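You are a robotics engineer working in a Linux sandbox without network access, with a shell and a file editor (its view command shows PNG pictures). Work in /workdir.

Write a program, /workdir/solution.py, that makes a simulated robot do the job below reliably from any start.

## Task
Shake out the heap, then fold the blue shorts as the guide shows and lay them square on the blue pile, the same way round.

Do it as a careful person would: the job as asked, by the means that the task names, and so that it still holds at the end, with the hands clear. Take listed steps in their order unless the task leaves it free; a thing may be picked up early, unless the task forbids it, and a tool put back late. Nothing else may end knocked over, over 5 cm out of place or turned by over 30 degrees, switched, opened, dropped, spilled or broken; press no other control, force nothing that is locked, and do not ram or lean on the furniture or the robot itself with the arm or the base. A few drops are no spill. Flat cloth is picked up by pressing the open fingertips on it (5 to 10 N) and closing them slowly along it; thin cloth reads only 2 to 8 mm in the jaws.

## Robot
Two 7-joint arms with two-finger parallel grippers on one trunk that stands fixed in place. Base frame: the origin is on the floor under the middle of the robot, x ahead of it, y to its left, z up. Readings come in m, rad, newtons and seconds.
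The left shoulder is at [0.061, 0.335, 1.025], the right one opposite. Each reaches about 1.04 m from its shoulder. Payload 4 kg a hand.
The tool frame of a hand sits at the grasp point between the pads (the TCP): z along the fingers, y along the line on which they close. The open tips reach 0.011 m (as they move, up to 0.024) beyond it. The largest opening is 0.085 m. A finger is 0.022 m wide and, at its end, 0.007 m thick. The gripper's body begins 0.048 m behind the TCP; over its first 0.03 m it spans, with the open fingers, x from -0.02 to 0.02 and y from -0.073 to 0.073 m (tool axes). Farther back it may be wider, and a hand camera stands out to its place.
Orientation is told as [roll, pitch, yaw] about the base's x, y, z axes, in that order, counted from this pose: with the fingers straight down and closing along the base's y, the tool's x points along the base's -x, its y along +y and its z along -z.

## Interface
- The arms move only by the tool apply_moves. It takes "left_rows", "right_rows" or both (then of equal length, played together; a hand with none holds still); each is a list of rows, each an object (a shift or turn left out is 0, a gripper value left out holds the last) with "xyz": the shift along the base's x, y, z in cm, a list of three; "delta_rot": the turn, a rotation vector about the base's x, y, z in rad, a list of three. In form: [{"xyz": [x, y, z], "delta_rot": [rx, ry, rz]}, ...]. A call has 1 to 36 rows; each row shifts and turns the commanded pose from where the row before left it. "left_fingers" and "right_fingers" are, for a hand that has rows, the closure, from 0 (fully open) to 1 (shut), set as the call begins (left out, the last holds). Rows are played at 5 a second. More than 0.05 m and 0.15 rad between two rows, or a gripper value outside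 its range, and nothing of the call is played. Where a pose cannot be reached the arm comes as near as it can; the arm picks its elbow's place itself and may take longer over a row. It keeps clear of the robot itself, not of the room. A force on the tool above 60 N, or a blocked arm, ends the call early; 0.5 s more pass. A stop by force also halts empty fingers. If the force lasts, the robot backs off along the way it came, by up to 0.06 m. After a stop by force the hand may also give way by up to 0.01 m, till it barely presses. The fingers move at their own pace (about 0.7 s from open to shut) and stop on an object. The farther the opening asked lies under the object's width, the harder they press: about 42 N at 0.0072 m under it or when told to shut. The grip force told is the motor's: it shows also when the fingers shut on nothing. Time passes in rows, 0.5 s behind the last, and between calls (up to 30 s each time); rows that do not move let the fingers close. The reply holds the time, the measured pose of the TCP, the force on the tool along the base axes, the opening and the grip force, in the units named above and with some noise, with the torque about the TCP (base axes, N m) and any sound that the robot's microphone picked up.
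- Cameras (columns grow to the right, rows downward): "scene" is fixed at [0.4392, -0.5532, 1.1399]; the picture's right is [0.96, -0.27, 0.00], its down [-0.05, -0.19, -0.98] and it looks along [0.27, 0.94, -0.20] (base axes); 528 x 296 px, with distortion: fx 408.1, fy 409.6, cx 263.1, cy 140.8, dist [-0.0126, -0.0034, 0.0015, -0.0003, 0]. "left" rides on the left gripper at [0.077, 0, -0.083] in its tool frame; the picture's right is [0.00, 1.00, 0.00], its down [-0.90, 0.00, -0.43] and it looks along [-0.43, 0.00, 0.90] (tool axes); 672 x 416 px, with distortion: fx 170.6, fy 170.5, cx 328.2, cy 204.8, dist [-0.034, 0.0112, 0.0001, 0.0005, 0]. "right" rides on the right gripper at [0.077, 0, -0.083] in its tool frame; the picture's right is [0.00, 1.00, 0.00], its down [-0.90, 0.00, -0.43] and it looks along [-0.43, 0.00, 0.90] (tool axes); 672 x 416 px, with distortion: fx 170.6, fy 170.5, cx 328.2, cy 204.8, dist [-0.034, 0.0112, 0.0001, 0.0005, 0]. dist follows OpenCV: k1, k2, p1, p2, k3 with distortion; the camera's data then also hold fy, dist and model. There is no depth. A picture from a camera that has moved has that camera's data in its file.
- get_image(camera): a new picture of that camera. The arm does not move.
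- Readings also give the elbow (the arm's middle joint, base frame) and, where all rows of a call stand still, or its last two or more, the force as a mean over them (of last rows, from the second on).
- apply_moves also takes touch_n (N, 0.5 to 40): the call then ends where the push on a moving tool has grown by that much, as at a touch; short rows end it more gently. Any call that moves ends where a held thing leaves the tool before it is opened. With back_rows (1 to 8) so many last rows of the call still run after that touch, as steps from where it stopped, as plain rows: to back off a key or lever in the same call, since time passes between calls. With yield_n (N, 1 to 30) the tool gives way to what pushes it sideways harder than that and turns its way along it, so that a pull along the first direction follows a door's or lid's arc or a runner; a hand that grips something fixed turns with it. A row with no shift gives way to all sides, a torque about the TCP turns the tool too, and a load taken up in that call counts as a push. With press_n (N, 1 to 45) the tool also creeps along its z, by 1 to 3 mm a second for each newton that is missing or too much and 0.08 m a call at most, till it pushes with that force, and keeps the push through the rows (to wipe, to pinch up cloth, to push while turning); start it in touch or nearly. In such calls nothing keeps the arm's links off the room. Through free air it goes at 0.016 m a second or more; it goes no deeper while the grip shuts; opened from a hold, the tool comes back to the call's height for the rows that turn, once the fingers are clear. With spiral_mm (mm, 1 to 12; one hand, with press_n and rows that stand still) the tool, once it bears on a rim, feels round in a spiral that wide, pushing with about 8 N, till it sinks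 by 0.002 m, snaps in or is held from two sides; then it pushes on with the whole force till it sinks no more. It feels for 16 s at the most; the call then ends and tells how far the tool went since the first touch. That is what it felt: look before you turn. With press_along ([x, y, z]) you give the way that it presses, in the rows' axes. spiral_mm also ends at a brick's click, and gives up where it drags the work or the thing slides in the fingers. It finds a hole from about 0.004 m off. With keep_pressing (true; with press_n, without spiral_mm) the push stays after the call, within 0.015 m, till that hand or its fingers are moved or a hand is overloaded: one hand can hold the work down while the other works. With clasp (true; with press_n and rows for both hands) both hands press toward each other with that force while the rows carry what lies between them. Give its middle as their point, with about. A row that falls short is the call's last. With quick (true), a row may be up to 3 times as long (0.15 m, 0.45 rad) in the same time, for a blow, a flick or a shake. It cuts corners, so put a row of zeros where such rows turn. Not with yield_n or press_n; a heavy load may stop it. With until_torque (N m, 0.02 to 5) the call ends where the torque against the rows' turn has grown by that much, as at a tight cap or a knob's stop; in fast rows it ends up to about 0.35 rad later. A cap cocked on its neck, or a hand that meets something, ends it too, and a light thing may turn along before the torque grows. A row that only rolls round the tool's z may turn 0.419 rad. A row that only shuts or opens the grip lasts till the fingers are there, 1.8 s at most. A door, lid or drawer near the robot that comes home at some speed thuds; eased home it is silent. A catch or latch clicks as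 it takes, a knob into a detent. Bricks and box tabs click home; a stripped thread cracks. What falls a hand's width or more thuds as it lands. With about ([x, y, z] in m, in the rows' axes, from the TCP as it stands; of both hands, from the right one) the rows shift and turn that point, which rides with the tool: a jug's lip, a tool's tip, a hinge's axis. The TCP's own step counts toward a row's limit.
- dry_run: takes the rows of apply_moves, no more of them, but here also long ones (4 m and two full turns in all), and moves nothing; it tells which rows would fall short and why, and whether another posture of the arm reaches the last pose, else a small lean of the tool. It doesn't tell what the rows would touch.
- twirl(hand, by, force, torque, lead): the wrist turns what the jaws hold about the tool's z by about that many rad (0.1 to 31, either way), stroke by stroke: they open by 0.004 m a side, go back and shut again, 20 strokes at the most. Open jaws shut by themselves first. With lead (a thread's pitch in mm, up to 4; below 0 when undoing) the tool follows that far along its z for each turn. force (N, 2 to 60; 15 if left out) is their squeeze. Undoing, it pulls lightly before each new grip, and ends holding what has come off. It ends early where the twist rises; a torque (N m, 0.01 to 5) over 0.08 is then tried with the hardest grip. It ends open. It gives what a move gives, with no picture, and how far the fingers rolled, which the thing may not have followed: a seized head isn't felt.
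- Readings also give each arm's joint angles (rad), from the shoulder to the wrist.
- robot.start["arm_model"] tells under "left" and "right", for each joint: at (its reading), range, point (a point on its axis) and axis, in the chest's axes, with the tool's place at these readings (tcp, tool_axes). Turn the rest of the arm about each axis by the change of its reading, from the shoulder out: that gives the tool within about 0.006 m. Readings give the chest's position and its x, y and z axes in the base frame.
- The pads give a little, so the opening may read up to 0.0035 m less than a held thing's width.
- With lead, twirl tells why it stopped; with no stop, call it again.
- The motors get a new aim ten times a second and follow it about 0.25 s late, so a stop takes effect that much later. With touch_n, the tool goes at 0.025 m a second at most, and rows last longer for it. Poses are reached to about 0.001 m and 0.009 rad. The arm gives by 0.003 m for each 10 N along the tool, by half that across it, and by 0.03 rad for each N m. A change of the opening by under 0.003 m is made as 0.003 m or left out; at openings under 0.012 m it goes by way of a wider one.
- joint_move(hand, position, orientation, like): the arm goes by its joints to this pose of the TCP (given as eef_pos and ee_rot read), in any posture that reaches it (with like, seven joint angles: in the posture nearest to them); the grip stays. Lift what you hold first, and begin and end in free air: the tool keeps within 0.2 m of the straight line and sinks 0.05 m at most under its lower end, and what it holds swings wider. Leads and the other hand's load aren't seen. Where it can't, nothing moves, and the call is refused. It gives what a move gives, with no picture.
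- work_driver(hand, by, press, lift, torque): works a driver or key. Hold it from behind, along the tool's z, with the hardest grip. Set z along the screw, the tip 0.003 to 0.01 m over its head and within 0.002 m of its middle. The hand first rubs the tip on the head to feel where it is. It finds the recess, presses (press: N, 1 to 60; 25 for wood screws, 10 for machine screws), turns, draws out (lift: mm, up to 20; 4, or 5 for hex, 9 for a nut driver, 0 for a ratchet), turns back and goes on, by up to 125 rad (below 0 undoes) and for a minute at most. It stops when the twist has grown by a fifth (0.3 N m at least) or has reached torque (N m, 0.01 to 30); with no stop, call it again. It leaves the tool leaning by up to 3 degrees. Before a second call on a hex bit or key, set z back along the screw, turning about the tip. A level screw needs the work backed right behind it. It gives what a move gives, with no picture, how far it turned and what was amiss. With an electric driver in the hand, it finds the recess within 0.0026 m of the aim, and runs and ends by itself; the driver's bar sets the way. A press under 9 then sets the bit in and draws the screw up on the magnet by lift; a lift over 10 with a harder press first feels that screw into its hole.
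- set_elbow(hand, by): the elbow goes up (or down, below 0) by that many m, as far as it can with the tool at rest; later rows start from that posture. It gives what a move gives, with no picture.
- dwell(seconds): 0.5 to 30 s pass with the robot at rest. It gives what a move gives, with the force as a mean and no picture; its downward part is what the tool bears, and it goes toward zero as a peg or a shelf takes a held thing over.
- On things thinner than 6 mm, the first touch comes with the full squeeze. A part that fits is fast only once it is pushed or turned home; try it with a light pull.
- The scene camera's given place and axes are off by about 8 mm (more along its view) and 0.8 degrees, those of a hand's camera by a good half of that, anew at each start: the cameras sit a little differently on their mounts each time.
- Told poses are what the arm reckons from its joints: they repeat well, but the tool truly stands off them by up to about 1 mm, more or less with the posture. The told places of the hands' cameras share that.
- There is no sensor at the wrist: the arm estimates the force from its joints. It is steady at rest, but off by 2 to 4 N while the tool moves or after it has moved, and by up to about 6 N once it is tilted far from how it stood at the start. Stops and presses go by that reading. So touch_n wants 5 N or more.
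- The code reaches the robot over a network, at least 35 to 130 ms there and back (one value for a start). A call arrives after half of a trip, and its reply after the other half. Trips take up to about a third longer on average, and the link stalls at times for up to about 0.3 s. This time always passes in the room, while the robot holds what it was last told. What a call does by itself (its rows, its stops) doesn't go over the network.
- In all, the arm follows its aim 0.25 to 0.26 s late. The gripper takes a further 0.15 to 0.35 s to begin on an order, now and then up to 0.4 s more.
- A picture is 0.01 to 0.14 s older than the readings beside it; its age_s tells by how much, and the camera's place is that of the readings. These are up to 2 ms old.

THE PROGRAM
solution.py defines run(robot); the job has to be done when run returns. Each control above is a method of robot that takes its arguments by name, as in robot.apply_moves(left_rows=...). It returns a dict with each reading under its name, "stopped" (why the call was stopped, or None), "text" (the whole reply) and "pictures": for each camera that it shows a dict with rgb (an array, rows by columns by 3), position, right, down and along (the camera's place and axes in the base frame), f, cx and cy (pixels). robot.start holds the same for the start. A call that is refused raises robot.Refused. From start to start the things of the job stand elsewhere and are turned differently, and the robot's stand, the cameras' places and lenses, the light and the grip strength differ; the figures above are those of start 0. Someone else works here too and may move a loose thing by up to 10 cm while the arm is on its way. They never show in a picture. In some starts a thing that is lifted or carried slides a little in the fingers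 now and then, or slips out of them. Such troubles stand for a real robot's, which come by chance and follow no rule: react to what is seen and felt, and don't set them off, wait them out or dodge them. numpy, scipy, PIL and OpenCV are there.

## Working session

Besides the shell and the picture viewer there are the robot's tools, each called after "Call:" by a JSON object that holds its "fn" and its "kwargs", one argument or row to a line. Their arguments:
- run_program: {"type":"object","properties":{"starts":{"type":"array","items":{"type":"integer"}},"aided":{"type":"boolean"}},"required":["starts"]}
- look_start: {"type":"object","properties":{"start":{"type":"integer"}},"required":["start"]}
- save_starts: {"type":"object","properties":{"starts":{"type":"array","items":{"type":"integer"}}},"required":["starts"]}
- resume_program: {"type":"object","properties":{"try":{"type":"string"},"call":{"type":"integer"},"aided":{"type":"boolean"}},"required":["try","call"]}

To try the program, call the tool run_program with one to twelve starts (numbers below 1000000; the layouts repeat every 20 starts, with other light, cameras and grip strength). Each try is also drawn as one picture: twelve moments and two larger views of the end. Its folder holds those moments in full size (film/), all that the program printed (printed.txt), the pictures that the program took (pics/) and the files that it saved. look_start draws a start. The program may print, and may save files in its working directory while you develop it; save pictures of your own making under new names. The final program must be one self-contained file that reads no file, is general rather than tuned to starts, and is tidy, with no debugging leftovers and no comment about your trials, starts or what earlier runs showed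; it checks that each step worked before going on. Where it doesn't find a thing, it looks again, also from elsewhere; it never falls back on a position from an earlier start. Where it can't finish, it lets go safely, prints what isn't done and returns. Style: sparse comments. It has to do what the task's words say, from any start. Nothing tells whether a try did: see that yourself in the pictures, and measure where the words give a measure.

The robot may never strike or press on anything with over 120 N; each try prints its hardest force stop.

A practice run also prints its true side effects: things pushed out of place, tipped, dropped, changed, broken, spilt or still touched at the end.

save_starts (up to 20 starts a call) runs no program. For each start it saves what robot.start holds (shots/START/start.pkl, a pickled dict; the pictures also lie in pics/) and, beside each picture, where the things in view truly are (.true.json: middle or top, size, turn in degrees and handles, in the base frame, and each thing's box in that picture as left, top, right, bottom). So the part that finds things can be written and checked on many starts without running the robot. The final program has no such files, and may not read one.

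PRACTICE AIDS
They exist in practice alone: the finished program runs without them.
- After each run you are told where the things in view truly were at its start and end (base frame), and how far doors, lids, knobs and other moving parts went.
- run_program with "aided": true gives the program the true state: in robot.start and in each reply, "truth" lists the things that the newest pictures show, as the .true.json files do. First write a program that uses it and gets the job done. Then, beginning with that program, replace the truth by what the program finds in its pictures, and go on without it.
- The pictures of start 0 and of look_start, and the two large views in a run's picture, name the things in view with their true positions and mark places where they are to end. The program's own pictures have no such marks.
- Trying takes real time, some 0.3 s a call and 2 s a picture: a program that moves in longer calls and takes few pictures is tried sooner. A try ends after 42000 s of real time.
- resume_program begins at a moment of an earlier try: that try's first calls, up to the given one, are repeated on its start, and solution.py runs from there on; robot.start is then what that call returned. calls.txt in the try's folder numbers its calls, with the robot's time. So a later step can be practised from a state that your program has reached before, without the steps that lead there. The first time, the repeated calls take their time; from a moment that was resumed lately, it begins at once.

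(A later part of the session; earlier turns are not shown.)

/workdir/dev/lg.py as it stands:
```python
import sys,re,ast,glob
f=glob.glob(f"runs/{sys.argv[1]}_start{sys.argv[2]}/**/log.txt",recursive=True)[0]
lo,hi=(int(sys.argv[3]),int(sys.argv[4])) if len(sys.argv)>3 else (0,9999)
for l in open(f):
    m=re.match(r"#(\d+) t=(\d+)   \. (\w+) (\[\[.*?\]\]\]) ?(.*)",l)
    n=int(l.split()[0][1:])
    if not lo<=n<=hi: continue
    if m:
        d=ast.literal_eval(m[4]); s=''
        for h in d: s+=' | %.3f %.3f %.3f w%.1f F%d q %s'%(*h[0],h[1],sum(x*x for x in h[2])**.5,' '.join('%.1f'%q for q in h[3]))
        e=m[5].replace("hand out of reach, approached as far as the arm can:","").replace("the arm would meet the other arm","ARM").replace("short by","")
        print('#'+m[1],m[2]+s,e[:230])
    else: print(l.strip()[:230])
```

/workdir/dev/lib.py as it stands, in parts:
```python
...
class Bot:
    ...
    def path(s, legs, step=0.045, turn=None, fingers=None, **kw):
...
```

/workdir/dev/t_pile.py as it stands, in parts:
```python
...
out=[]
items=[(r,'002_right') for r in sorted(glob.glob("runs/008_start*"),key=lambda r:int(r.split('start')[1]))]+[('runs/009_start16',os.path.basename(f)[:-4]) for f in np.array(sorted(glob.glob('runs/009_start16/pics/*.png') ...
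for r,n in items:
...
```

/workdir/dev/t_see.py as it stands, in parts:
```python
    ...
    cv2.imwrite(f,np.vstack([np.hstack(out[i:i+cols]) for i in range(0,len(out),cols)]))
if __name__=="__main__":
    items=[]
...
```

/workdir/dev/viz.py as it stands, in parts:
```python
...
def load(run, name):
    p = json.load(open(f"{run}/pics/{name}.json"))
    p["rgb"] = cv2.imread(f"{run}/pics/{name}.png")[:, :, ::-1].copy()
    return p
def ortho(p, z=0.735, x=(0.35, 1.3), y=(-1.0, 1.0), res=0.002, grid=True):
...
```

Call:
{"fn": "run_program", "kwargs": {
  "starts": [0,1,2,3,4,5,6,7,8,9,10,11],
  "aided": true
}}

```text
start 0: the program ran to its end; ended at 250 s after 87 calls; force stops 0; side effects: keep shorts is still touched; picture: runs/011_start0/film.png
truly, at the start (base frame, m): blue shorts middle [0.641, 0.435, 0.767], its own corners (two of the hem, then the upper outer ends) [[0.619, 0.484, 0.736], [0.604, 0.354, 0.736], [0.617, 0.365, 0.763], [0.591, 0.42, 0.737]], the middle of its top edge [0.672, 0.358, 0.803], 21% lying open; folded blue shorts middle [0.688, -0.013, 0.759], turned -66.0 degrees; folded blue shorts middle [0.669, -0.005, 0.743], turned -67.0 degrees
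truly, at the end (base frame, m): blue shorts middle [0.675, -0.396, 0.882], its own corners (two of the hem, then the upper outer ends) [[0.691, -0.438, 1.164], [0.646, -0.459, 0.736], [0.611, -0.514, 0.751], [0.651, -0.307, 0.769]], the middle of its top edge [0.648, -0.343, 0.736], 13% lying open
#0 t=0 0 {'lay': 'A', 'mid': 'a', 'gap2': 0.04, 'press2': 7} | #17 t=60 TROUBLE stopped in row 12 (right hand): the held thing left the tool; the comm | survey@133(0.54) | #42 t=133 TROUBLE the waistband does not show | survey@135(0.54) | survey@183(0.59) | #61 t=183 TROUBLE the waistband does not show | survey@185(0.59) | survey@230(0.54) | #80 t=230 TROUBLE the waistband does not show | survey@232(0.54) real 3372

start 1: the program ran to its end; ended at 248 s after 85 calls; force stops 0; side effects: keep shorts is still touched; picture: runs/011_start1/film.png
truly, at the start (base frame, m): blue shorts middle [0.641, 0.435, 0.767], its own corners (two of the hem, then the upper outer ends) [[0.62, 0.484, 0.736], [0.604, 0.354, 0.736], [0.617, 0.365, 0.763], [0.591, 0.42, 0.737]], the middle of its top edge [0.672, 0.358, 0.803], 21% lying open; folded blue shorts middle [0.639, -0.03, 0.759], turned -91.0 degrees; folded blue shorts middle [0.628, -0.035, 0.743], turned -92.0 degrees
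truly, at the end (base frame, m): blue shorts middle [0.66, -0.417, 0.747], its own corners (two of the hem, then the upper outer ends) [[0.866, -0.71, 0.775], [0.836, -0.131, 0.775], [0.551, -0.251, 0.737], [0.476, -0.562, 0.736]], the middle of its top edge [0.538, -0.415, 0.736], 69% lying open; folded blue shorts middle [0.639, -0.029, 0.759], turned -91.0 degrees; folded blue shorts middle [0.628, -0.035, 0.743], turned -92.0 degrees
#0 t=0 1 {'lay': 'B', 'mid': 'a', 'gap2': 0.06, 'press2': 7} | survey@89(0.52) | #29 t=89 TROUBLE the waistband does not show | survey@91(0.52) | #36 t=105 TROUBLE stopped in row 14 (right hand): the held thing left the tool; the comm | survey@108(0.23) | survey@207(0.60) | #71 t=207 TROUBLE the waistband does not show | survey@209(0.60) real 3253

start 2: the program ran to its end; ended at 159 s after 61 calls; force stops 0; side effects: none; picture: runs/011_start2/film.png
truly, at the start (base frame, m): blue shorts middle [0.641, 0.435, 0.767], its own corners (two of the hem, then the upper outer ends) [[0.62, 0.484, 0.736], [0.604, 0.354, 0.736], [0.617, 0.365, 0.763], [0.591, 0.42, 0.737]], the middle of its top edge [0.672, 0.358, 0.803], 21% lying open; folded blue shorts middle [0.668, 0.08, 0.759], turned -83.0 degrees; folded blue shorts middle [0.659, 0.079, 0.743], turned -84.0 degrees
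truly, at the end (base frame, m): blue shorts middle [0.684, 0.152, 0.784], its own corners (two of the hem, then the upper outer ends) [[0.686, 0.175, 0.768], [0.72, -0.063, 0.778], [0.824, 0.093, 0.78], [0.734, 0.221, 0.77]], the middle of its top edge [0.779, 0.251, 0.8], 34% lying open; folded blue shorts middle [0.668, 0.08, 0.759], turned -83.0 degrees; folded blue shorts middle [0.659, 0.079, 0.743], turned -84.0 degrees
#0 t=0 2 {'lay': 'C', 'mid': 'a', 'gap2': 0.04, 'press2': 7} | survey@88(0.59) | survey@113(0.89) | fold1@113 | survey@135(0.46) | fold2@135 | placed@159 real 2057

start 3: the program ran to its end; ended at 246 s after 123 calls; force stops 0; side effects: none; picture: runs/011_start3/film.png
truly, at the start (base frame, m): blue shorts middle [0.641, 0.435, 0.767], its own corners (two of the hem, then the upper outer ends) [[0.619, 0.484, 0.736], [0.604, 0.354, 0.736], [0.617, 0.365, 0.763], [0.591, 0.42, 0.737]], the middle of its top edge [0.672, 0.358, 0.803], 21% lying open; folded blue shorts middle [0.653, -0.045, 0.759], turned -97.0 degrees; folded blue shorts middle [0.642, -0.041, 0.743], turned -98.0 degrees
truly, at the end (base frame, m): blue shorts middle [0.69, -0.395, 0.743], its own corners (two of the hem, then the upper outer ends) [[0.96, -0.577, 0.745], [0.856, -0.175, 0.736], [0.461, -0.237, 0.743], [0.492, -0.611, 0.745]], the middle of its top edge [0.459, -0.419, 0.737], 82% lying open; folded blue shorts middle [0.653, -0.045, 0.759], turned -97.0 degrees; folded blue shorts middle [0.642, -0.041, 0.743], turned -98.0 degrees
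#0 t=0 3 {'lay': 'A', 'mid': 'b', 'gap2': 0.06, 'press2': 7} | survey@90(0.54) | survey@110(0.84) | survey@124(0.87) | survey@137(0.83) | survey@150(0.87) | survey@166(0.83) | #75 t=166 TROUBLE the legs do not lie flat | survey@169(0.83) | survey@186(0.85) | survey@200(0.87) | survey@218(0.83) | survey@232(0.87) | survey@246(0.82) | #123 t=246 TROUBLE the legs do not lie flat real 2729

start 4: the program ran to its end; ended at 250 s after 90 calls; force stops 0; side effects: keep shorts is still touched; picture: runs/011_start4/film.png
truly, at the start (base frame, m): blue shorts middle [0.641, 0.435, 0.767], its own corners (two of the hem, then the upper outer ends) [[0.619, 0.484, 0.736], [0.604, 0.354, 0.736], [0.617, 0.365, 0.763], [0.591, 0.42, 0.737]], the middle of its top edge [0.672, 0.358, 0.803], 21% lying open; folded blue shorts middle [0.658, -0.049, 0.759], turned -99.0 degrees; folded blue shorts middle [0.649, -0.044, 0.743], turned -100.0 degrees
truly, at the end (base frame, m): blue shorts middle [0.66, -0.401, 0.896], its own corners (two of the hem, then the upper outer ends) [[0.766, -0.408, 1.079], [0.696, -0.499, 0.736], [0.661, -0.372, 0.742], [0.588, -0.366, 0.769]], the middle of its top edge [0.647, -0.432, 0.753], 11% lying open
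#0 t=0 4 {'lay': 'B', 'mid': 'b', 'gap2': 0.04, 'press2': 7} | #16 t=50 TROUBLE a hand did not get to the cloth | survey@114(0.67) | survey@135(0.77) | #46 t=135 TROUBLE the shorts do not lie open | survey@137(0.77) | survey@231(0.50) | #83 t=231 TROUBLE the waistband does not show | survey@233(0.50) real 3563

start 5: the program ran to its end; ended at 247 s after 101 calls; force stops 0; side effects: keep shorts is still touched; picture: runs/011_start5/film.png
truly, at the start (base frame, m): blue shorts middle [0.641, 0.435, 0.767], its own corners (two of the hem, then the upper outer ends) [[0.619, 0.484, 0.736], [0.604, 0.354, 0.736], [0.617, 0.365, 0.763], [0.591, 0.42, 0.737]], the middle of its top edge [0.672, 0.358, 0.803], 21% lying open; folded blue shorts middle [0.667, 0.056, 0.759], turned -82.0 degrees; folded blue shorts middle [0.659, 0.055, 0.743], turned -83.0 degrees
truly, at the end (base frame, m): blue shorts middle [0.727, 0.529, 0.78], its own corners (two of the hem, then the upper outer ends) [[0.757, 0.683, 0.832], [0.691, 0.291, 0.745], [0.642, 0.448, 0.737], [0.72, 0.477, 0.797]], the middle of its top edge [0.705, 0.401, 0.753], 27% lying open
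#0 t=0 5 {'lay': 'C', 'mid': 'b', 'gap2': 0.06, 'press2': 7} | survey@95(0.55) | survey@122(0.82) | survey@134(0.81) | survey@147(0.83) | survey@161(0.81) | survey@178(0.83) | #74 t=178 TROUBLE the legs do not lie flat | survey@180(0.83) | survey@204(0.76) | #86 t=204 TROUBLE the shorts do not lie open real 3146

start 6: the program ran to its end; ended at 246 s after 88 calls; force stops 0; side effects: keep shorts is still touched; picture: runs/011_start6/film.png
truly, at the start (base frame, m): blue shorts middle [0.641, 0.435, 0.767], its own corners (two of the hem, then the upper outer ends) [[0.62, 0.484, 0.736], [0.604, 0.354, 0.736], [0.617, 0.365, 0.763], [0.591, 0.42, 0.737]], the middle of its top edge [0.672, 0.358, 0.803], 21% lying open; folded blue shorts middle [0.682, -0.024, 0.759], turned -81.0 degrees; folded blue shorts middle [0.673, -0.023, 0.743], turned -82.0 degrees
truly, at the end (base frame, m): blue shorts middle [0.749, -0.468, 0.767], its own corners (two of the hem, then the upper outer ends) [[0.708, -0.402, 0.736], [0.619, -0.173, 0.789], [0.647, -0.578, 0.737], [0.846, -0.672, 0.91]], the middle of its top edge [0.736, -0.652, 0.751], 39% lying open; folded blue shorts middle [0.682, -0.024, 0.759], turned -81.0 degrees; folded blue shorts middle [0.673, -0.023, 0.743], turned -82.0 degrees
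#0 t=0 6 {'lay': 'A', 'mid': 'a', 'gap2': 0.04, 'press2': 10} | #15 t=47 TROUBLE a hand did not get to the cloth | survey@116(0.57) | #36 t=116 TROUBLE the waistband does not show | survey@118(0.57) | survey@160(0.63) | #54 t=160 TROUBLE the waistband does not show | survey@162(0.63) | #60 t=168 TROUBLE a pinch caught no cloth | survey@172(0.63) real 3319

start 7: the program ran to its end; ended at 248 s after 101 calls; force stops 0; side effects: keep shorts is still touched; picture: runs/011_start7/film.png
truly, at the start (base frame, m): blue shorts middle [0.641, 0.435, 0.767], its own corners (two of the hem, then the upper outer ends) [[0.619, 0.484, 0.736], [0.604, 0.354, 0.736], [0.617, 0.365, 0.763], [0.591, 0.42, 0.737]], the middle of its top edge [0.672, 0.358, 0.803], 21% lying open; folded blue shorts middle [0.668, 0.022, 0.759], turned -94.0 degrees; folded blue shorts middle [0.656, 0.02, 0.743], turned -95.0 degrees
truly, at the end (base frame, m): blue shorts middle [0.819, -0.277, 0.749], its own corners (two of the hem, then the upper outer ends) [[0.829, -0.105, 0.739], [0.809, -0.641, 0.737], [0.714, -0.211, 0.742], [0.779, -0.067, 0.74]], the middle of its top edge [0.86, -0.112, 0.737], 35% lying open; folded blue shorts middle [0.668, 0.022, 0.759], turned -94.0 degrees; folded blue shorts middle [0.656, 0.02, 0.743], turned -95.0 degrees; shorts folding guide middle [1.075, 0.193, 0.868], turned -99.0 degrees
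#0 t=0 7 {'lay': 'B', 'mid': 'a', 'gap2': 0.06, 'press2': 10} | survey@87(0.52) | #29 t=87 TROUBLE the waistband does not show | survey@88(0.52) | survey@133(0.28) | #48 t=133 TROUBLE the waistband does not show | survey@134(0.28) | survey@177(0.47) | #67 t=177 TROUBLE the waistband does not show | survey@179(0.47) | survey@226(0.35) | #86 t=226 TROUBLE the waistband does not show | survey@228(0.35) | #92 t=238 TROUBLE a pinch caught no cloth | #93 t=240 TROUBLE stopped in row 2 (right hand): the held thing left the tool; the comma | survey@243(0.35) real 3289

start 8: the program ran to its end; ended at 223 s after 89 calls; force stops 0; side effects: none; picture: runs/011_start8/film.png
truly, at the start (base frame, m): blue shorts middle [0.641, 0.435, 0.767], its own corners (two of the hem, then the upper outer ends) [[0.619, 0.484, 0.736], [0.604, 0.354, 0.736], [0.617, 0.365, 0.763], [0.591, 0.42, 0.737]], the middle of its top edge [0.672, 0.358, 0.803], 21% lying open; folded blue shorts middle [0.67, 0.033, 0.759], turned -88.0 degrees; folded blue shorts middle [0.659, 0.029, 0.743], turned -89.0 degrees
truly, at the end (base frame, m): blue shorts middle [0.702, 0.101, 0.783], its own corners (two of the hem, then the upper outer ends) [[0.695, -0.093, 0.769], [0.657, 0.073, 0.768], [0.765, 0.073, 0.775], [0.834, -0.006, 0.767]], the middle of its top edge [0.847, 0.124, 0.795], 34% lying open; folded blue shorts middle [0.67, 0.033, 0.759], turned -88.0 degrees; folded blue shorts middle [0.659, 0.029, 0.743], turned -89.0 degrees
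#0 t=0 8 {'lay': 'C', 'mid': 'a', 'gap2': 0.04, 'press2': 10} | survey@86(0.50) | #29 t=86 TROUBLE the waistband does not show | survey@88(0.50) | survey@134(0.58) | survey@161(0.89) | survey@177(0.88) | fold1@177 | survey@202(0.42) | fold2@202 | placed@223 real 2921

start 9: the program ran to its end; ended at 249 s after 105 calls; force stops 0; side effects: keep shorts is still touched; picture: runs/011_start9/film.png
truly, at the start (base frame, m): blue shorts middle [0.641, 0.435, 0.767], its own corners (two of the hem, then the upper outer ends) [[0.619, 0.484, 0.736], [0.604, 0.354, 0.736], [0.617, 0.365, 0.763], [0.591, 0.42, 0.737]], the middle of its top edge [0.672, 0.358, 0.803], 21% lying open; folded blue shorts middle [0.662, -0.026, 0.759], turned -85.0 degrees; folded blue shorts middle [0.653, -0.028, 0.743], turned -86.0 degrees
truly, at the end (base frame, m): blue shorts middle [0.665, 0.407, 0.769], its own corners (two of the hem, then the upper outer ends) [[0.768, 0.712, 0.944], [0.516, 0.155, 0.746], [0.638, 0.199, 0.736], [0.631, 0.488, 0.738]], the middle of its top edge [0.592, 0.336, 0.737], 34% lying open; folded blue shorts middle [0.653, -0.028, 0.743], turned -86.0 degrees; folded blue shorts middle [0.662, -0.026, 0.759], turned -85.0 degrees
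#0 t=0 9 {'lay': 'A', 'mid': 'b', 'gap2': 0.06, 'press2': 10} | survey@89(0.54) | survey@109(0.77) | survey@127(0.79) | survey@144(0.77) | survey@158(0.78) | survey@171(0.76) | survey@188(0.75) | #83 t=188 TROUBLE the legs do not lie flat | survey@189(0.75) real 3131

start 10: the program ran to its end; ended at 221 s after 96 calls; force stops 0; side effects: none; picture: runs/011_start10/film.png
truly, at the start (base frame, m): blue shorts middle [0.641, 0.435, 0.767], its own corners (two of the hem, then the upper outer ends) [[0.62, 0.484, 0.736], [0.604, 0.354, 0.736], [0.617, 0.365, 0.763], [0.591, 0.42, 0.737]], the middle of its top edge [0.672, 0.358, 0.803], 21% lying open; folded blue shorts middle [0.664, -0.012, 0.759], turned -76.0 degrees; folded blue shorts middle [0.653, -0.009, 0.743], turned -77.0 degrees
truly, at the end (base frame, m): blue shorts middle [0.677, 0.003, 0.778], its own corners (two of the hem, then the upper outer ends) [[0.731, -0.113, 0.794], [0.684, -0.159, 0.779], [0.843, 0.016, 0.789], [0.845, -0.007, 0.747]], the middle of its top edge [0.813, 0.141, 0.736], 32% lying open; folded blue shorts middle [0.664, -0.012, 0.759], turned -76.0 degrees; folded blue shorts middle [0.653, -0.009, 0.743], turned -77.0 degrees
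#0 t=0 10 {'lay': 'B', 'mid': 'b', 'gap2': 0.04, 'press2': 10} | survey@85(0.68) | survey@105(0.78) | survey@123(0.82) | survey@137(0.79) | survey@155(0.83) | survey@172(0.77) | fold1@172 | survey@196(0.42) | fold2@196 | placed@221 real 2628

start 11: the program ran to its end; ended at 247 s after 95 calls; force stops 0; side effects: none; picture: runs/011_start11/film.png
truly, at the start (base frame, m): blue shorts middle [0.641, 0.435, 0.767], its own corners (two of the hem, then the upper outer ends) [[0.62, 0.484, 0.736], [0.604, 0.354, 0.736], [0.617, 0.365, 0.763], [0.591, 0.42, 0.737]], the middle of its top edge [0.672, 0.358, 0.803], 21% lying open; folded blue shorts middle [0.682, -0.007, 0.759], turned -93.0 degrees; folded blue shorts middle [0.67, -0.01, 0.743], turned -94.0 degrees
truly, at the end (base frame, m): blue shorts middle [0.686, -0.421, 0.74], its own corners (two of the hem, then the upper outer ends) [[0.92, -0.665, 0.758], [0.934, -0.173, 0.746], [0.466, -0.229, 0.748], [0.453, -0.601, 0.746]], the middle of its top edge [0.448, -0.414, 0.737], 89% lying open
#0 t=0 11 {'lay': 'C', 'mid': 'b', 'gap2': 0.06, 'press2': 10} | #14 t=50 TROUBLE a hand did not get to the cloth | survey@118(0.52) | #35 t=118 TROUBLE the waistband does not show | survey@120(0.52) | survey@162(0.42) | #53 t=162 TROUBLE the waistband does not show | survey@164(0.42) | survey@206(0.58) | survey@232(0.91) | survey@243(0.89) | #89 t=243 TROUBLE the shorts do not lie open | survey@244(0.89) real 3071
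```

```bash
cd /workdir; cat > dev/tv.py <<'E'
"""tv.py RUN spec [box] [res] [cols] ; spec = start:tag[:k],... (start * = all; tag may be pN; k index or *), top views -> v/b.png"""
import sys,glob,os,re; sys.path.insert(0,'dev')
from viz import *
def pics(r): return [os.path.basename(f)[:-4] for f in sorted(glob.glob(r+'/pics/*.png')) if not os.path.basename(f).startswith('000')]
def tags(r):
    out=[]
    for l in open(r+'/log.txt'):
        m=re.match(r"#(\d+) t=(\d+) (\w+) p(\d+) ?(.*)",l)
        if m: out.append((m[3],int(m[4]),int(m[2]),m[5]))
    return out
def runs(R,st='*'): return sorted(glob.glob(f"runs/{R}_start{st}"),key=lambda r:int(r.split('start')[1]))
if __name__=="__main__":
    R=sys.argv[1]
    box=[float(a) for a in sys.argv[3].split(',')] if len(sys.argv)>3 and sys.argv[3]!='-' else [0.38,1.0,-0.80,-0.04]
    res=float(sys.argv[4]) if len(sys.argv)>4 else 0.0017
    cols=int(sys.argv[5]) if len(sys.argv)>5 else 4
    z=float(sys.argv[6]) if len(sys.argv)>6 else 0.74
    a=[]
    for sp in sys.argv[2].split(','):
        st,tag,*k=sp.split(':')
        for r in runs(R,st):
            ps=pics(r)
            if re.fullmatch(r'p-?\d+',tag): T=[(tag,int(tag[1:]),0,'')]
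            else:
                T=[t for t in tags(r) if t[0]==tag]
                if k and k[0]!='*': T=T[int(k[0]):][:1]
            for t in T:
                p=load(r,ps[t[1]])
                if 'scene' in ps[t[1]] or (len(k)>1 and k[1]=='raw'):
                    H,W=len(np.arange(box[1],box[0],-res)),len(np.arange(box[3],box[2],-res))
                    im=np.zeros((H,W,3),np.uint8); s=cv2.resize(p['rgb'][:,:,::-1],(W,int(W*p['rgb'].shape[0]/p['rgb'].shape[1]))); im[:len(s)]=s[:H]
                else: im=ortho(p,z=z,x=box[:2],y=box[2:],res=res)
                im=cv2.convertScaleAbs(im,alpha=170/max(60,np.percentile(im.mean(2),75)))
                cv2.putText(im,f"s{r.split('start')[1]} {t[0]} p{t[1]} t{t[2]}",(40,30),0,0.55,(0,0,255),2); a.append(im)
    cols=min(cols,len(a))
    while len(a)%cols: a.append(a[0]*0)
    cv2.imwrite('v/b.png',np.vstack([np.hstack(a[i:i+cols]) for i in range(0,len(a),cols)]))
E
python3 dev/tv.py 011 2:fold1,2:fold2,2:p-2,8:fold1,8:fold2,8:p-2,10:fold1,10:fold2,10:p-2 0.40,1.0,-0.75,0.33 0.0017 3; for s in 2 8 10; do python3 dev/lg.py 011 $s | sed -n '/ fold1 /,$p' | grep -v "pile p" | sed 's/ q [-0-9. ]*//g' | cut -c1-190; done
```

```text
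#38 t=113 fold1 p7 {'left': [0.47, -0.35], 'right': [0.851, -0.301]} {'left': 0.045, 'right': 0.065} [[-0.831, 0.51], [0.143, 0.323]]
#38 t=113     true [[0.926, -0.555, 0.75], [0.868, -0.038, 0.753], [0.435, -0.175, 0.746], [0.459, -0.539, 0.743]] [0.449, -0.36, 0.737] 0.89 0.772
#39 117 | 0.467 -0.345 0.762 w44.9 F2| 0.846 -0.302 0.764 w65.3 F2
#40 118 | 0.467 -0.346 0.761 w44.9 F3| 0.846 -0.301 0.758 w65.3 F2
#41 121 | 0.470 -0.345 0.763 w4.4 F7| 0.847 -0.301 0.763 w3.6 F7
#42 125 | 0.610 -0.171 1.128 w4.4 F3| 0.768 -0.521 1.126 w3.2 F4
#43 t=125 hang1 p8
#43 t=125     true [[0.762, -0.573, 0.858], [0.804, -0.546, 0.864], [0.62, -0.136, 0.952], [0.581, -0.16, 0.945]] [0.621, -0.161, 1.099] 0.14 1.13
#44 129 | 0.761 -0.093 0.787 w4.4 F5| 0.475 -0.337 0.783 w3.2 F2
#45 130 | 0.762 -0.092 0.788 w35.2 F3| 0.475 -0.338 0.783 w35.2 F1
#46 132 | 0.754 -0.083 0.899 w35.2 F1| 0.468 -0.331 0.896 w35.2 F1
#47 135 | 0.540 0.112 1.161 w85.2 F1| 0.541 -0.419 1.159 w85.2 F1
#48 t=135     true [[[0.668, 0.08, 0.759], -83.0], [[0.659, 0.079, 0.743], -84.0]]
#49 t=135 survey p10 0.109
#49 t=135     true [[0.57, -0.473, 0.736], [0.612, -0.544, 0.751], [0.888, -0.19, 0.746], [0.85, -0.217, 0.736]] [0.788, -0.085, 0.74] 0.46 0.775
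#49 t=135 fold2 p10 [0.783, -0.088, 3.842] [0.771, -0.255, 6.843] [[0.58, -0.211], [0.728, -0.447]] 0.027
#49 t=135     true [[0.57, -0.473, 0.736], [0.612, -0.544, 0.751], [0.888, -0.19, 0.746], [0.85, -0.217, 0.736]] [0.788, -0.085, 0.74] 0.46 0.775
#50 138 | 0.591 -0.230 0.764 w40.4 F3| 0.715 -0.426 0.763 w40.4 F4
#51 139 | 0.591 -0.230 0.763 w40.4 F5| 0.715 -0.426 0.762 w40.4 F6
#52 144 | 0.593 -0.231 0.765 w5.2 F7| 0.715 -0.425 0.763 w3.6 F7
#53 148 | 0.747 0.209 1.110 w4.4 F5| 0.771 -0.025 1.112 w2.0 F4
#54 t=148 hang2 p11
#54 t=148     true [[0.697, 0.24, 0.768], [0.792, -0.052, 0.937], [0.85, 0.102, 0.832], [0.805, 0.249, 0.778]] [0.866, 0.259, 0.872] 0.16 1.103
#55 152 | 0.527 0.183 0.804 w4.4 F4| 0.553 -0.051 0.803 w2.0 F4
#56 t=152 laid2 p12
#56 t=152     true [[0.686, 0.175, 0.768], [0.72, -0.063, 0.777], [0.823, 0.094, 0.782], [0.734, 0.221, 0.769]] [0.777, 0.251, 0.801] 0.33 0.824
#57 154 | 0.525 0.184 0.802 w29.6 F2| 0.552 -0.053 0.801 w30.0 F1
#58 155 | 0.508 0.182 0.910 w29.6 F3| 0.535 -0.055 0.910 w30.0 F1
#59 159 | 0.540 0.451 1.160 w85.2 F3| 0.540 0.081 1.159 w85.2 F1
#61 t=159 placed p14
#61 t=159     true [[0.686, 0.175, 0.768], [0.72, -0.063, 0.778], [0.824, 0.093, 0.78], [0.734, 0.221, 0.77]] [0.779, 0.251, 0.8] 0.34 0.823
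#66 t=177 fold1 p14 {'left': [0.478, -0.382], 'right': [0.875, -0.374]} {'left': 0.045, 'right': 0.073} [[-0.843, 0.522], [0.002, 0.323]]
#66 t=177     true [[0.93, -0.13, 0.744], [0.901, -0.634, 0.749], [0.477, -0.581, 0.736], [0.48, -0.205, 0.745]] [0.455, -0.389, 0.737] 0.88 0.768
#67 181 | 0.474 -0.378 0.763 w45.1 F0| 0.869 -0.375 0.765 w74.0 F2
#68 182 | 0.475 -0.379 0.761 w45.5 F6| 0.868 -0.375 0.756 w74.0 F1
#69 188 | 0.478 -0.379 0.763 w4.1 F10| 0.872 -0.374 0.762 w4.1 F11
#70 191 | 0.610 -0.170 1.122 w3.7 F4| 0.771 -0.534 1.121 w4.1 F6
#71 t=191 hang1 p15
#71 t=191     true [[0.81, -0.578, 0.888], [0.791, -0.557, 0.853], [0.624, -0.194, 0.915], [0.632, -0.188, 0.927]] [0.61, -0.164, 1.094] 0.16 1.127
#72 195 | 0.761 -0.126 0.787 w3.3 F1| 0.464 -0.380 0.782 w4.1 F2
#73 197 | 0.762 -0.126 0.787 w35.2 F1| 0.464 -0.380 0.782 w35.2 F1
#74 198 | 0.752 -0.116 0.899 w35.2 F1| 0.458 -0.372 0.895 w35.2 F1
#75 202 | 0.541 0.066 1.159 w84.7 F1| 0.540 -0.420 1.159 w85.1 F1
#76 t=202     true [[[0.67, 0.033, 0.759], -88.0], [[0.659, 0.029, 0.743], -89.0]]
#77 t=202 survey p17 0.1
#77 t=202     true [[0.566, -0.586, 0.744], [0.603, -0.584, 0.739], [0.827, -0.288, 0.736], [0.839, -0.273, 0.736]] [0.781, -0.12, 0.737] 0.42 0.791
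#77 t=202 fold2 p17 [0.783, -0.121, 3.842] [0.739, -0.325, 6.843] [[0.561, -0.304], [0.689, -0.508]] 0.031
#77 t=202     true [[0.566, -0.586, 0.744], [0.603, -0.584, 0.739], [0.827, -0.288, 0.736], [0.839, -0.273, 0.736]] [0.781, -0.12, 0.737] 0.42 0.791
#78 204 | 0.573 -0.322 0.765 w40.0 F1| 0.677 -0.485 0.765 w40.3 F6
#79 205 | 0.572 -0.322 0.763 w40.3 F6| 0.677 -0.485 0.764 w40.7 F7
#80 208 | 0.571 -0.325 0.765 w3.0 F10| 0.678 -0.486 0.764 w4.1 F10
#81 212 | 0.760 0.136 1.107 w2.2 F2| 0.758 -0.065 1.111 w3.7 F3
#82 t=212 hang2 p18
#82 t=212     true [[0.751, -0.088, 0.949], [0.656, 0.068, 0.77], [0.763, 0.069, 0.777], [0.82, 0.006, 0.803]] [0.858, 0.103, 0.806] 0.15 1.105
#83 216 | 0.536 0.126 0.802 w1.9 F2| 0.540 -0.073 0.802 w3.7 F2
#84 t=216 laid2 p19
#84 t=216     true [[0.695, -0.093, 0.769], [0.657, 0.073, 0.768], [0.765, 0.073, 0.775], [0.833, -0.003, 0.773]] [0.844, 0.126, 0.805] 0.33 0.831
#85 218 | 0.536 0.126 0.802 w30.0 F1| 0.539 -0.073 0.802 w29.6 F1
#86 220 | 0.519 0.127 0.909 w30.0 F1| 0.523 -0.074 0.910 w29.6 F2
#87 223 | 0.541 0.449 1.161 w85.1 F0| 0.540 0.037 1.159 w85.1 F2
#89 t=223 placed p21
#89 t=223     true [[0.695, -0.093, 0.769], [0.657, 0.073, 0.768], [0.765, 0.073, 0.775], [0.834, -0.006, 0.767]] [0.847, 0.124, 0.795] 0.34 0.829
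#73 t=172 fold1 p15 {'left': [0.522, -0.405], 'right': [0.86, -0.43]} {'left': 0.045, 'right': 0.057} [[-1.563, 0.6], [-0.068, 0.311]]
#73 t=172     true [[0.899, -0.641, 0.761], [0.955, -0.242, 0.742], [0.565, -0.223, 0.736], [0.5, -0.569, 0.736]] [0.593, -0.413, 0.736] 0.77 0.779
#74 175 | 0.522 -0.399 0.763 w45.1 F2| 0.856 -0.429 0.762 w57.1 F4
#75 176 | 0.523 -0.400 0.762 w45.6 F5| 0.857 -0.430 0.760 w57.1 F6
#76 182 | 0.526 -0.400 0.762 w2.4 F10| 0.859 -0.430 0.763 w4.3 F10
#77 185 | 0.611 -0.169 1.123 w2.4 F6| 0.746 -0.476 1.129 w4.0 F5
#78 t=185 hang1 p16
#78 t=185     true [[0.705, -0.553, 0.898], [0.749, -0.534, 0.837], [0.645, -0.17, 0.92], [0.623, -0.207, 0.916]] [0.685, -0.329, 0.883] 0.18 1.126
#79 189 | 0.762 -0.180 0.785 w2.4 F4| 0.513 -0.396 0.778 w4.0 F4
#80 191 | 0.763 -0.179 0.784 w35.5 F2| 0.513 -0.396 0.778 w35.2 F1
#81 192 | 0.752 -0.169 0.892 w35.5 F2| 0.507 -0.389 0.891 w35.2 F1
#82 196 | 0.542 0.019 1.162 w85.2 F1| 0.541 -0.419 1.159 w85.2 F1
#83 t=196     true [[[0.664, -0.012, 0.759], -76.0], [[0.653, -0.009, 0.743], -77.0]]
#84 t=196 survey p18 0.104
#84 t=196     true [[0.602, -0.5, 0.736], [0.638, -0.644, 0.746], [0.89, -0.315, 0.737], [0.801, -0.323, 0.743]] [0.768, -0.432, 0.766] 0.42 0.784
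#84 t=196 fold2 p18 [0.786, -0.176, 3.842] [0.781, -0.368, 6.883] [[0.592, -0.337], [0.744, -0.559]] 0.026
#84 t=196     true [[0.602, -0.5, 0.736], [0.638, -0.644, 0.746], [0.89, -0.315, 0.737], [0.801, -0.323, 0.743]] [0.768, -0.432, 0.766] 0.42 0.784
#85 199 | 0.602 -0.353 0.764 w40.4 F3| 0.730 -0.538 0.762 w40.8 F4
#86 200 | 0.602 -0.353 0.763 w40.4 F5| 0.730 -0.538 0.761 w40.8 F7
#87 206 | 0.603 -0.355 0.763 w4.0 F10| 0.731 -0.539 0.764 w7.6 F10
#88 210 | 0.729 0.124 1.105 w2.4 F4| 0.777 -0.096 1.108 w6.5 F4
#89 t=210 hang2 p19
#89 t=210     true [[0.799, -0.069, 0.931], [0.769, -0.138, 0.965], [0.839, 0.013, 0.802], [0.741, -0.026, 0.797]] [0.743, 0.124, 0.773] 0.12 1.101
#90 214 | 0.512 0.066 0.804 w2.4 F6| 0.564 -0.153 0.805 w6.0 F6
#91 t=214 laid2 p20
#91 t=214     true [[0.73, -0.114, 0.797], [0.683, -0.159, 0.779], [0.84, 0.019, 0.793], [0.845, -0.007, 0.749]] [0.813, 0.141, 0.736] 0.32 0.81
#92 216 | 0.512 0.066 0.804 w30.4 F2| 0.564 -0.153 0.804 w30.0 F3
#93 218 | 0.494 0.064 0.910 w30.4 F2| 0.546 -0.159 0.912 w30.0 F2
#94 221 | 0.540 0.450 1.160 w84.8 F2| 0.540 -0.010 1.159 w85.2 F2
#96 t=221 placed p22
#96 t=221     true [[0.731, -0.113, 0.794], [0.684, -0.159, 0.779], [0.843, 0.016, 0.789], [0.845, -0.007, 0.747]] [0.813, 0.141, 0.736] 0.32 0.812
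```

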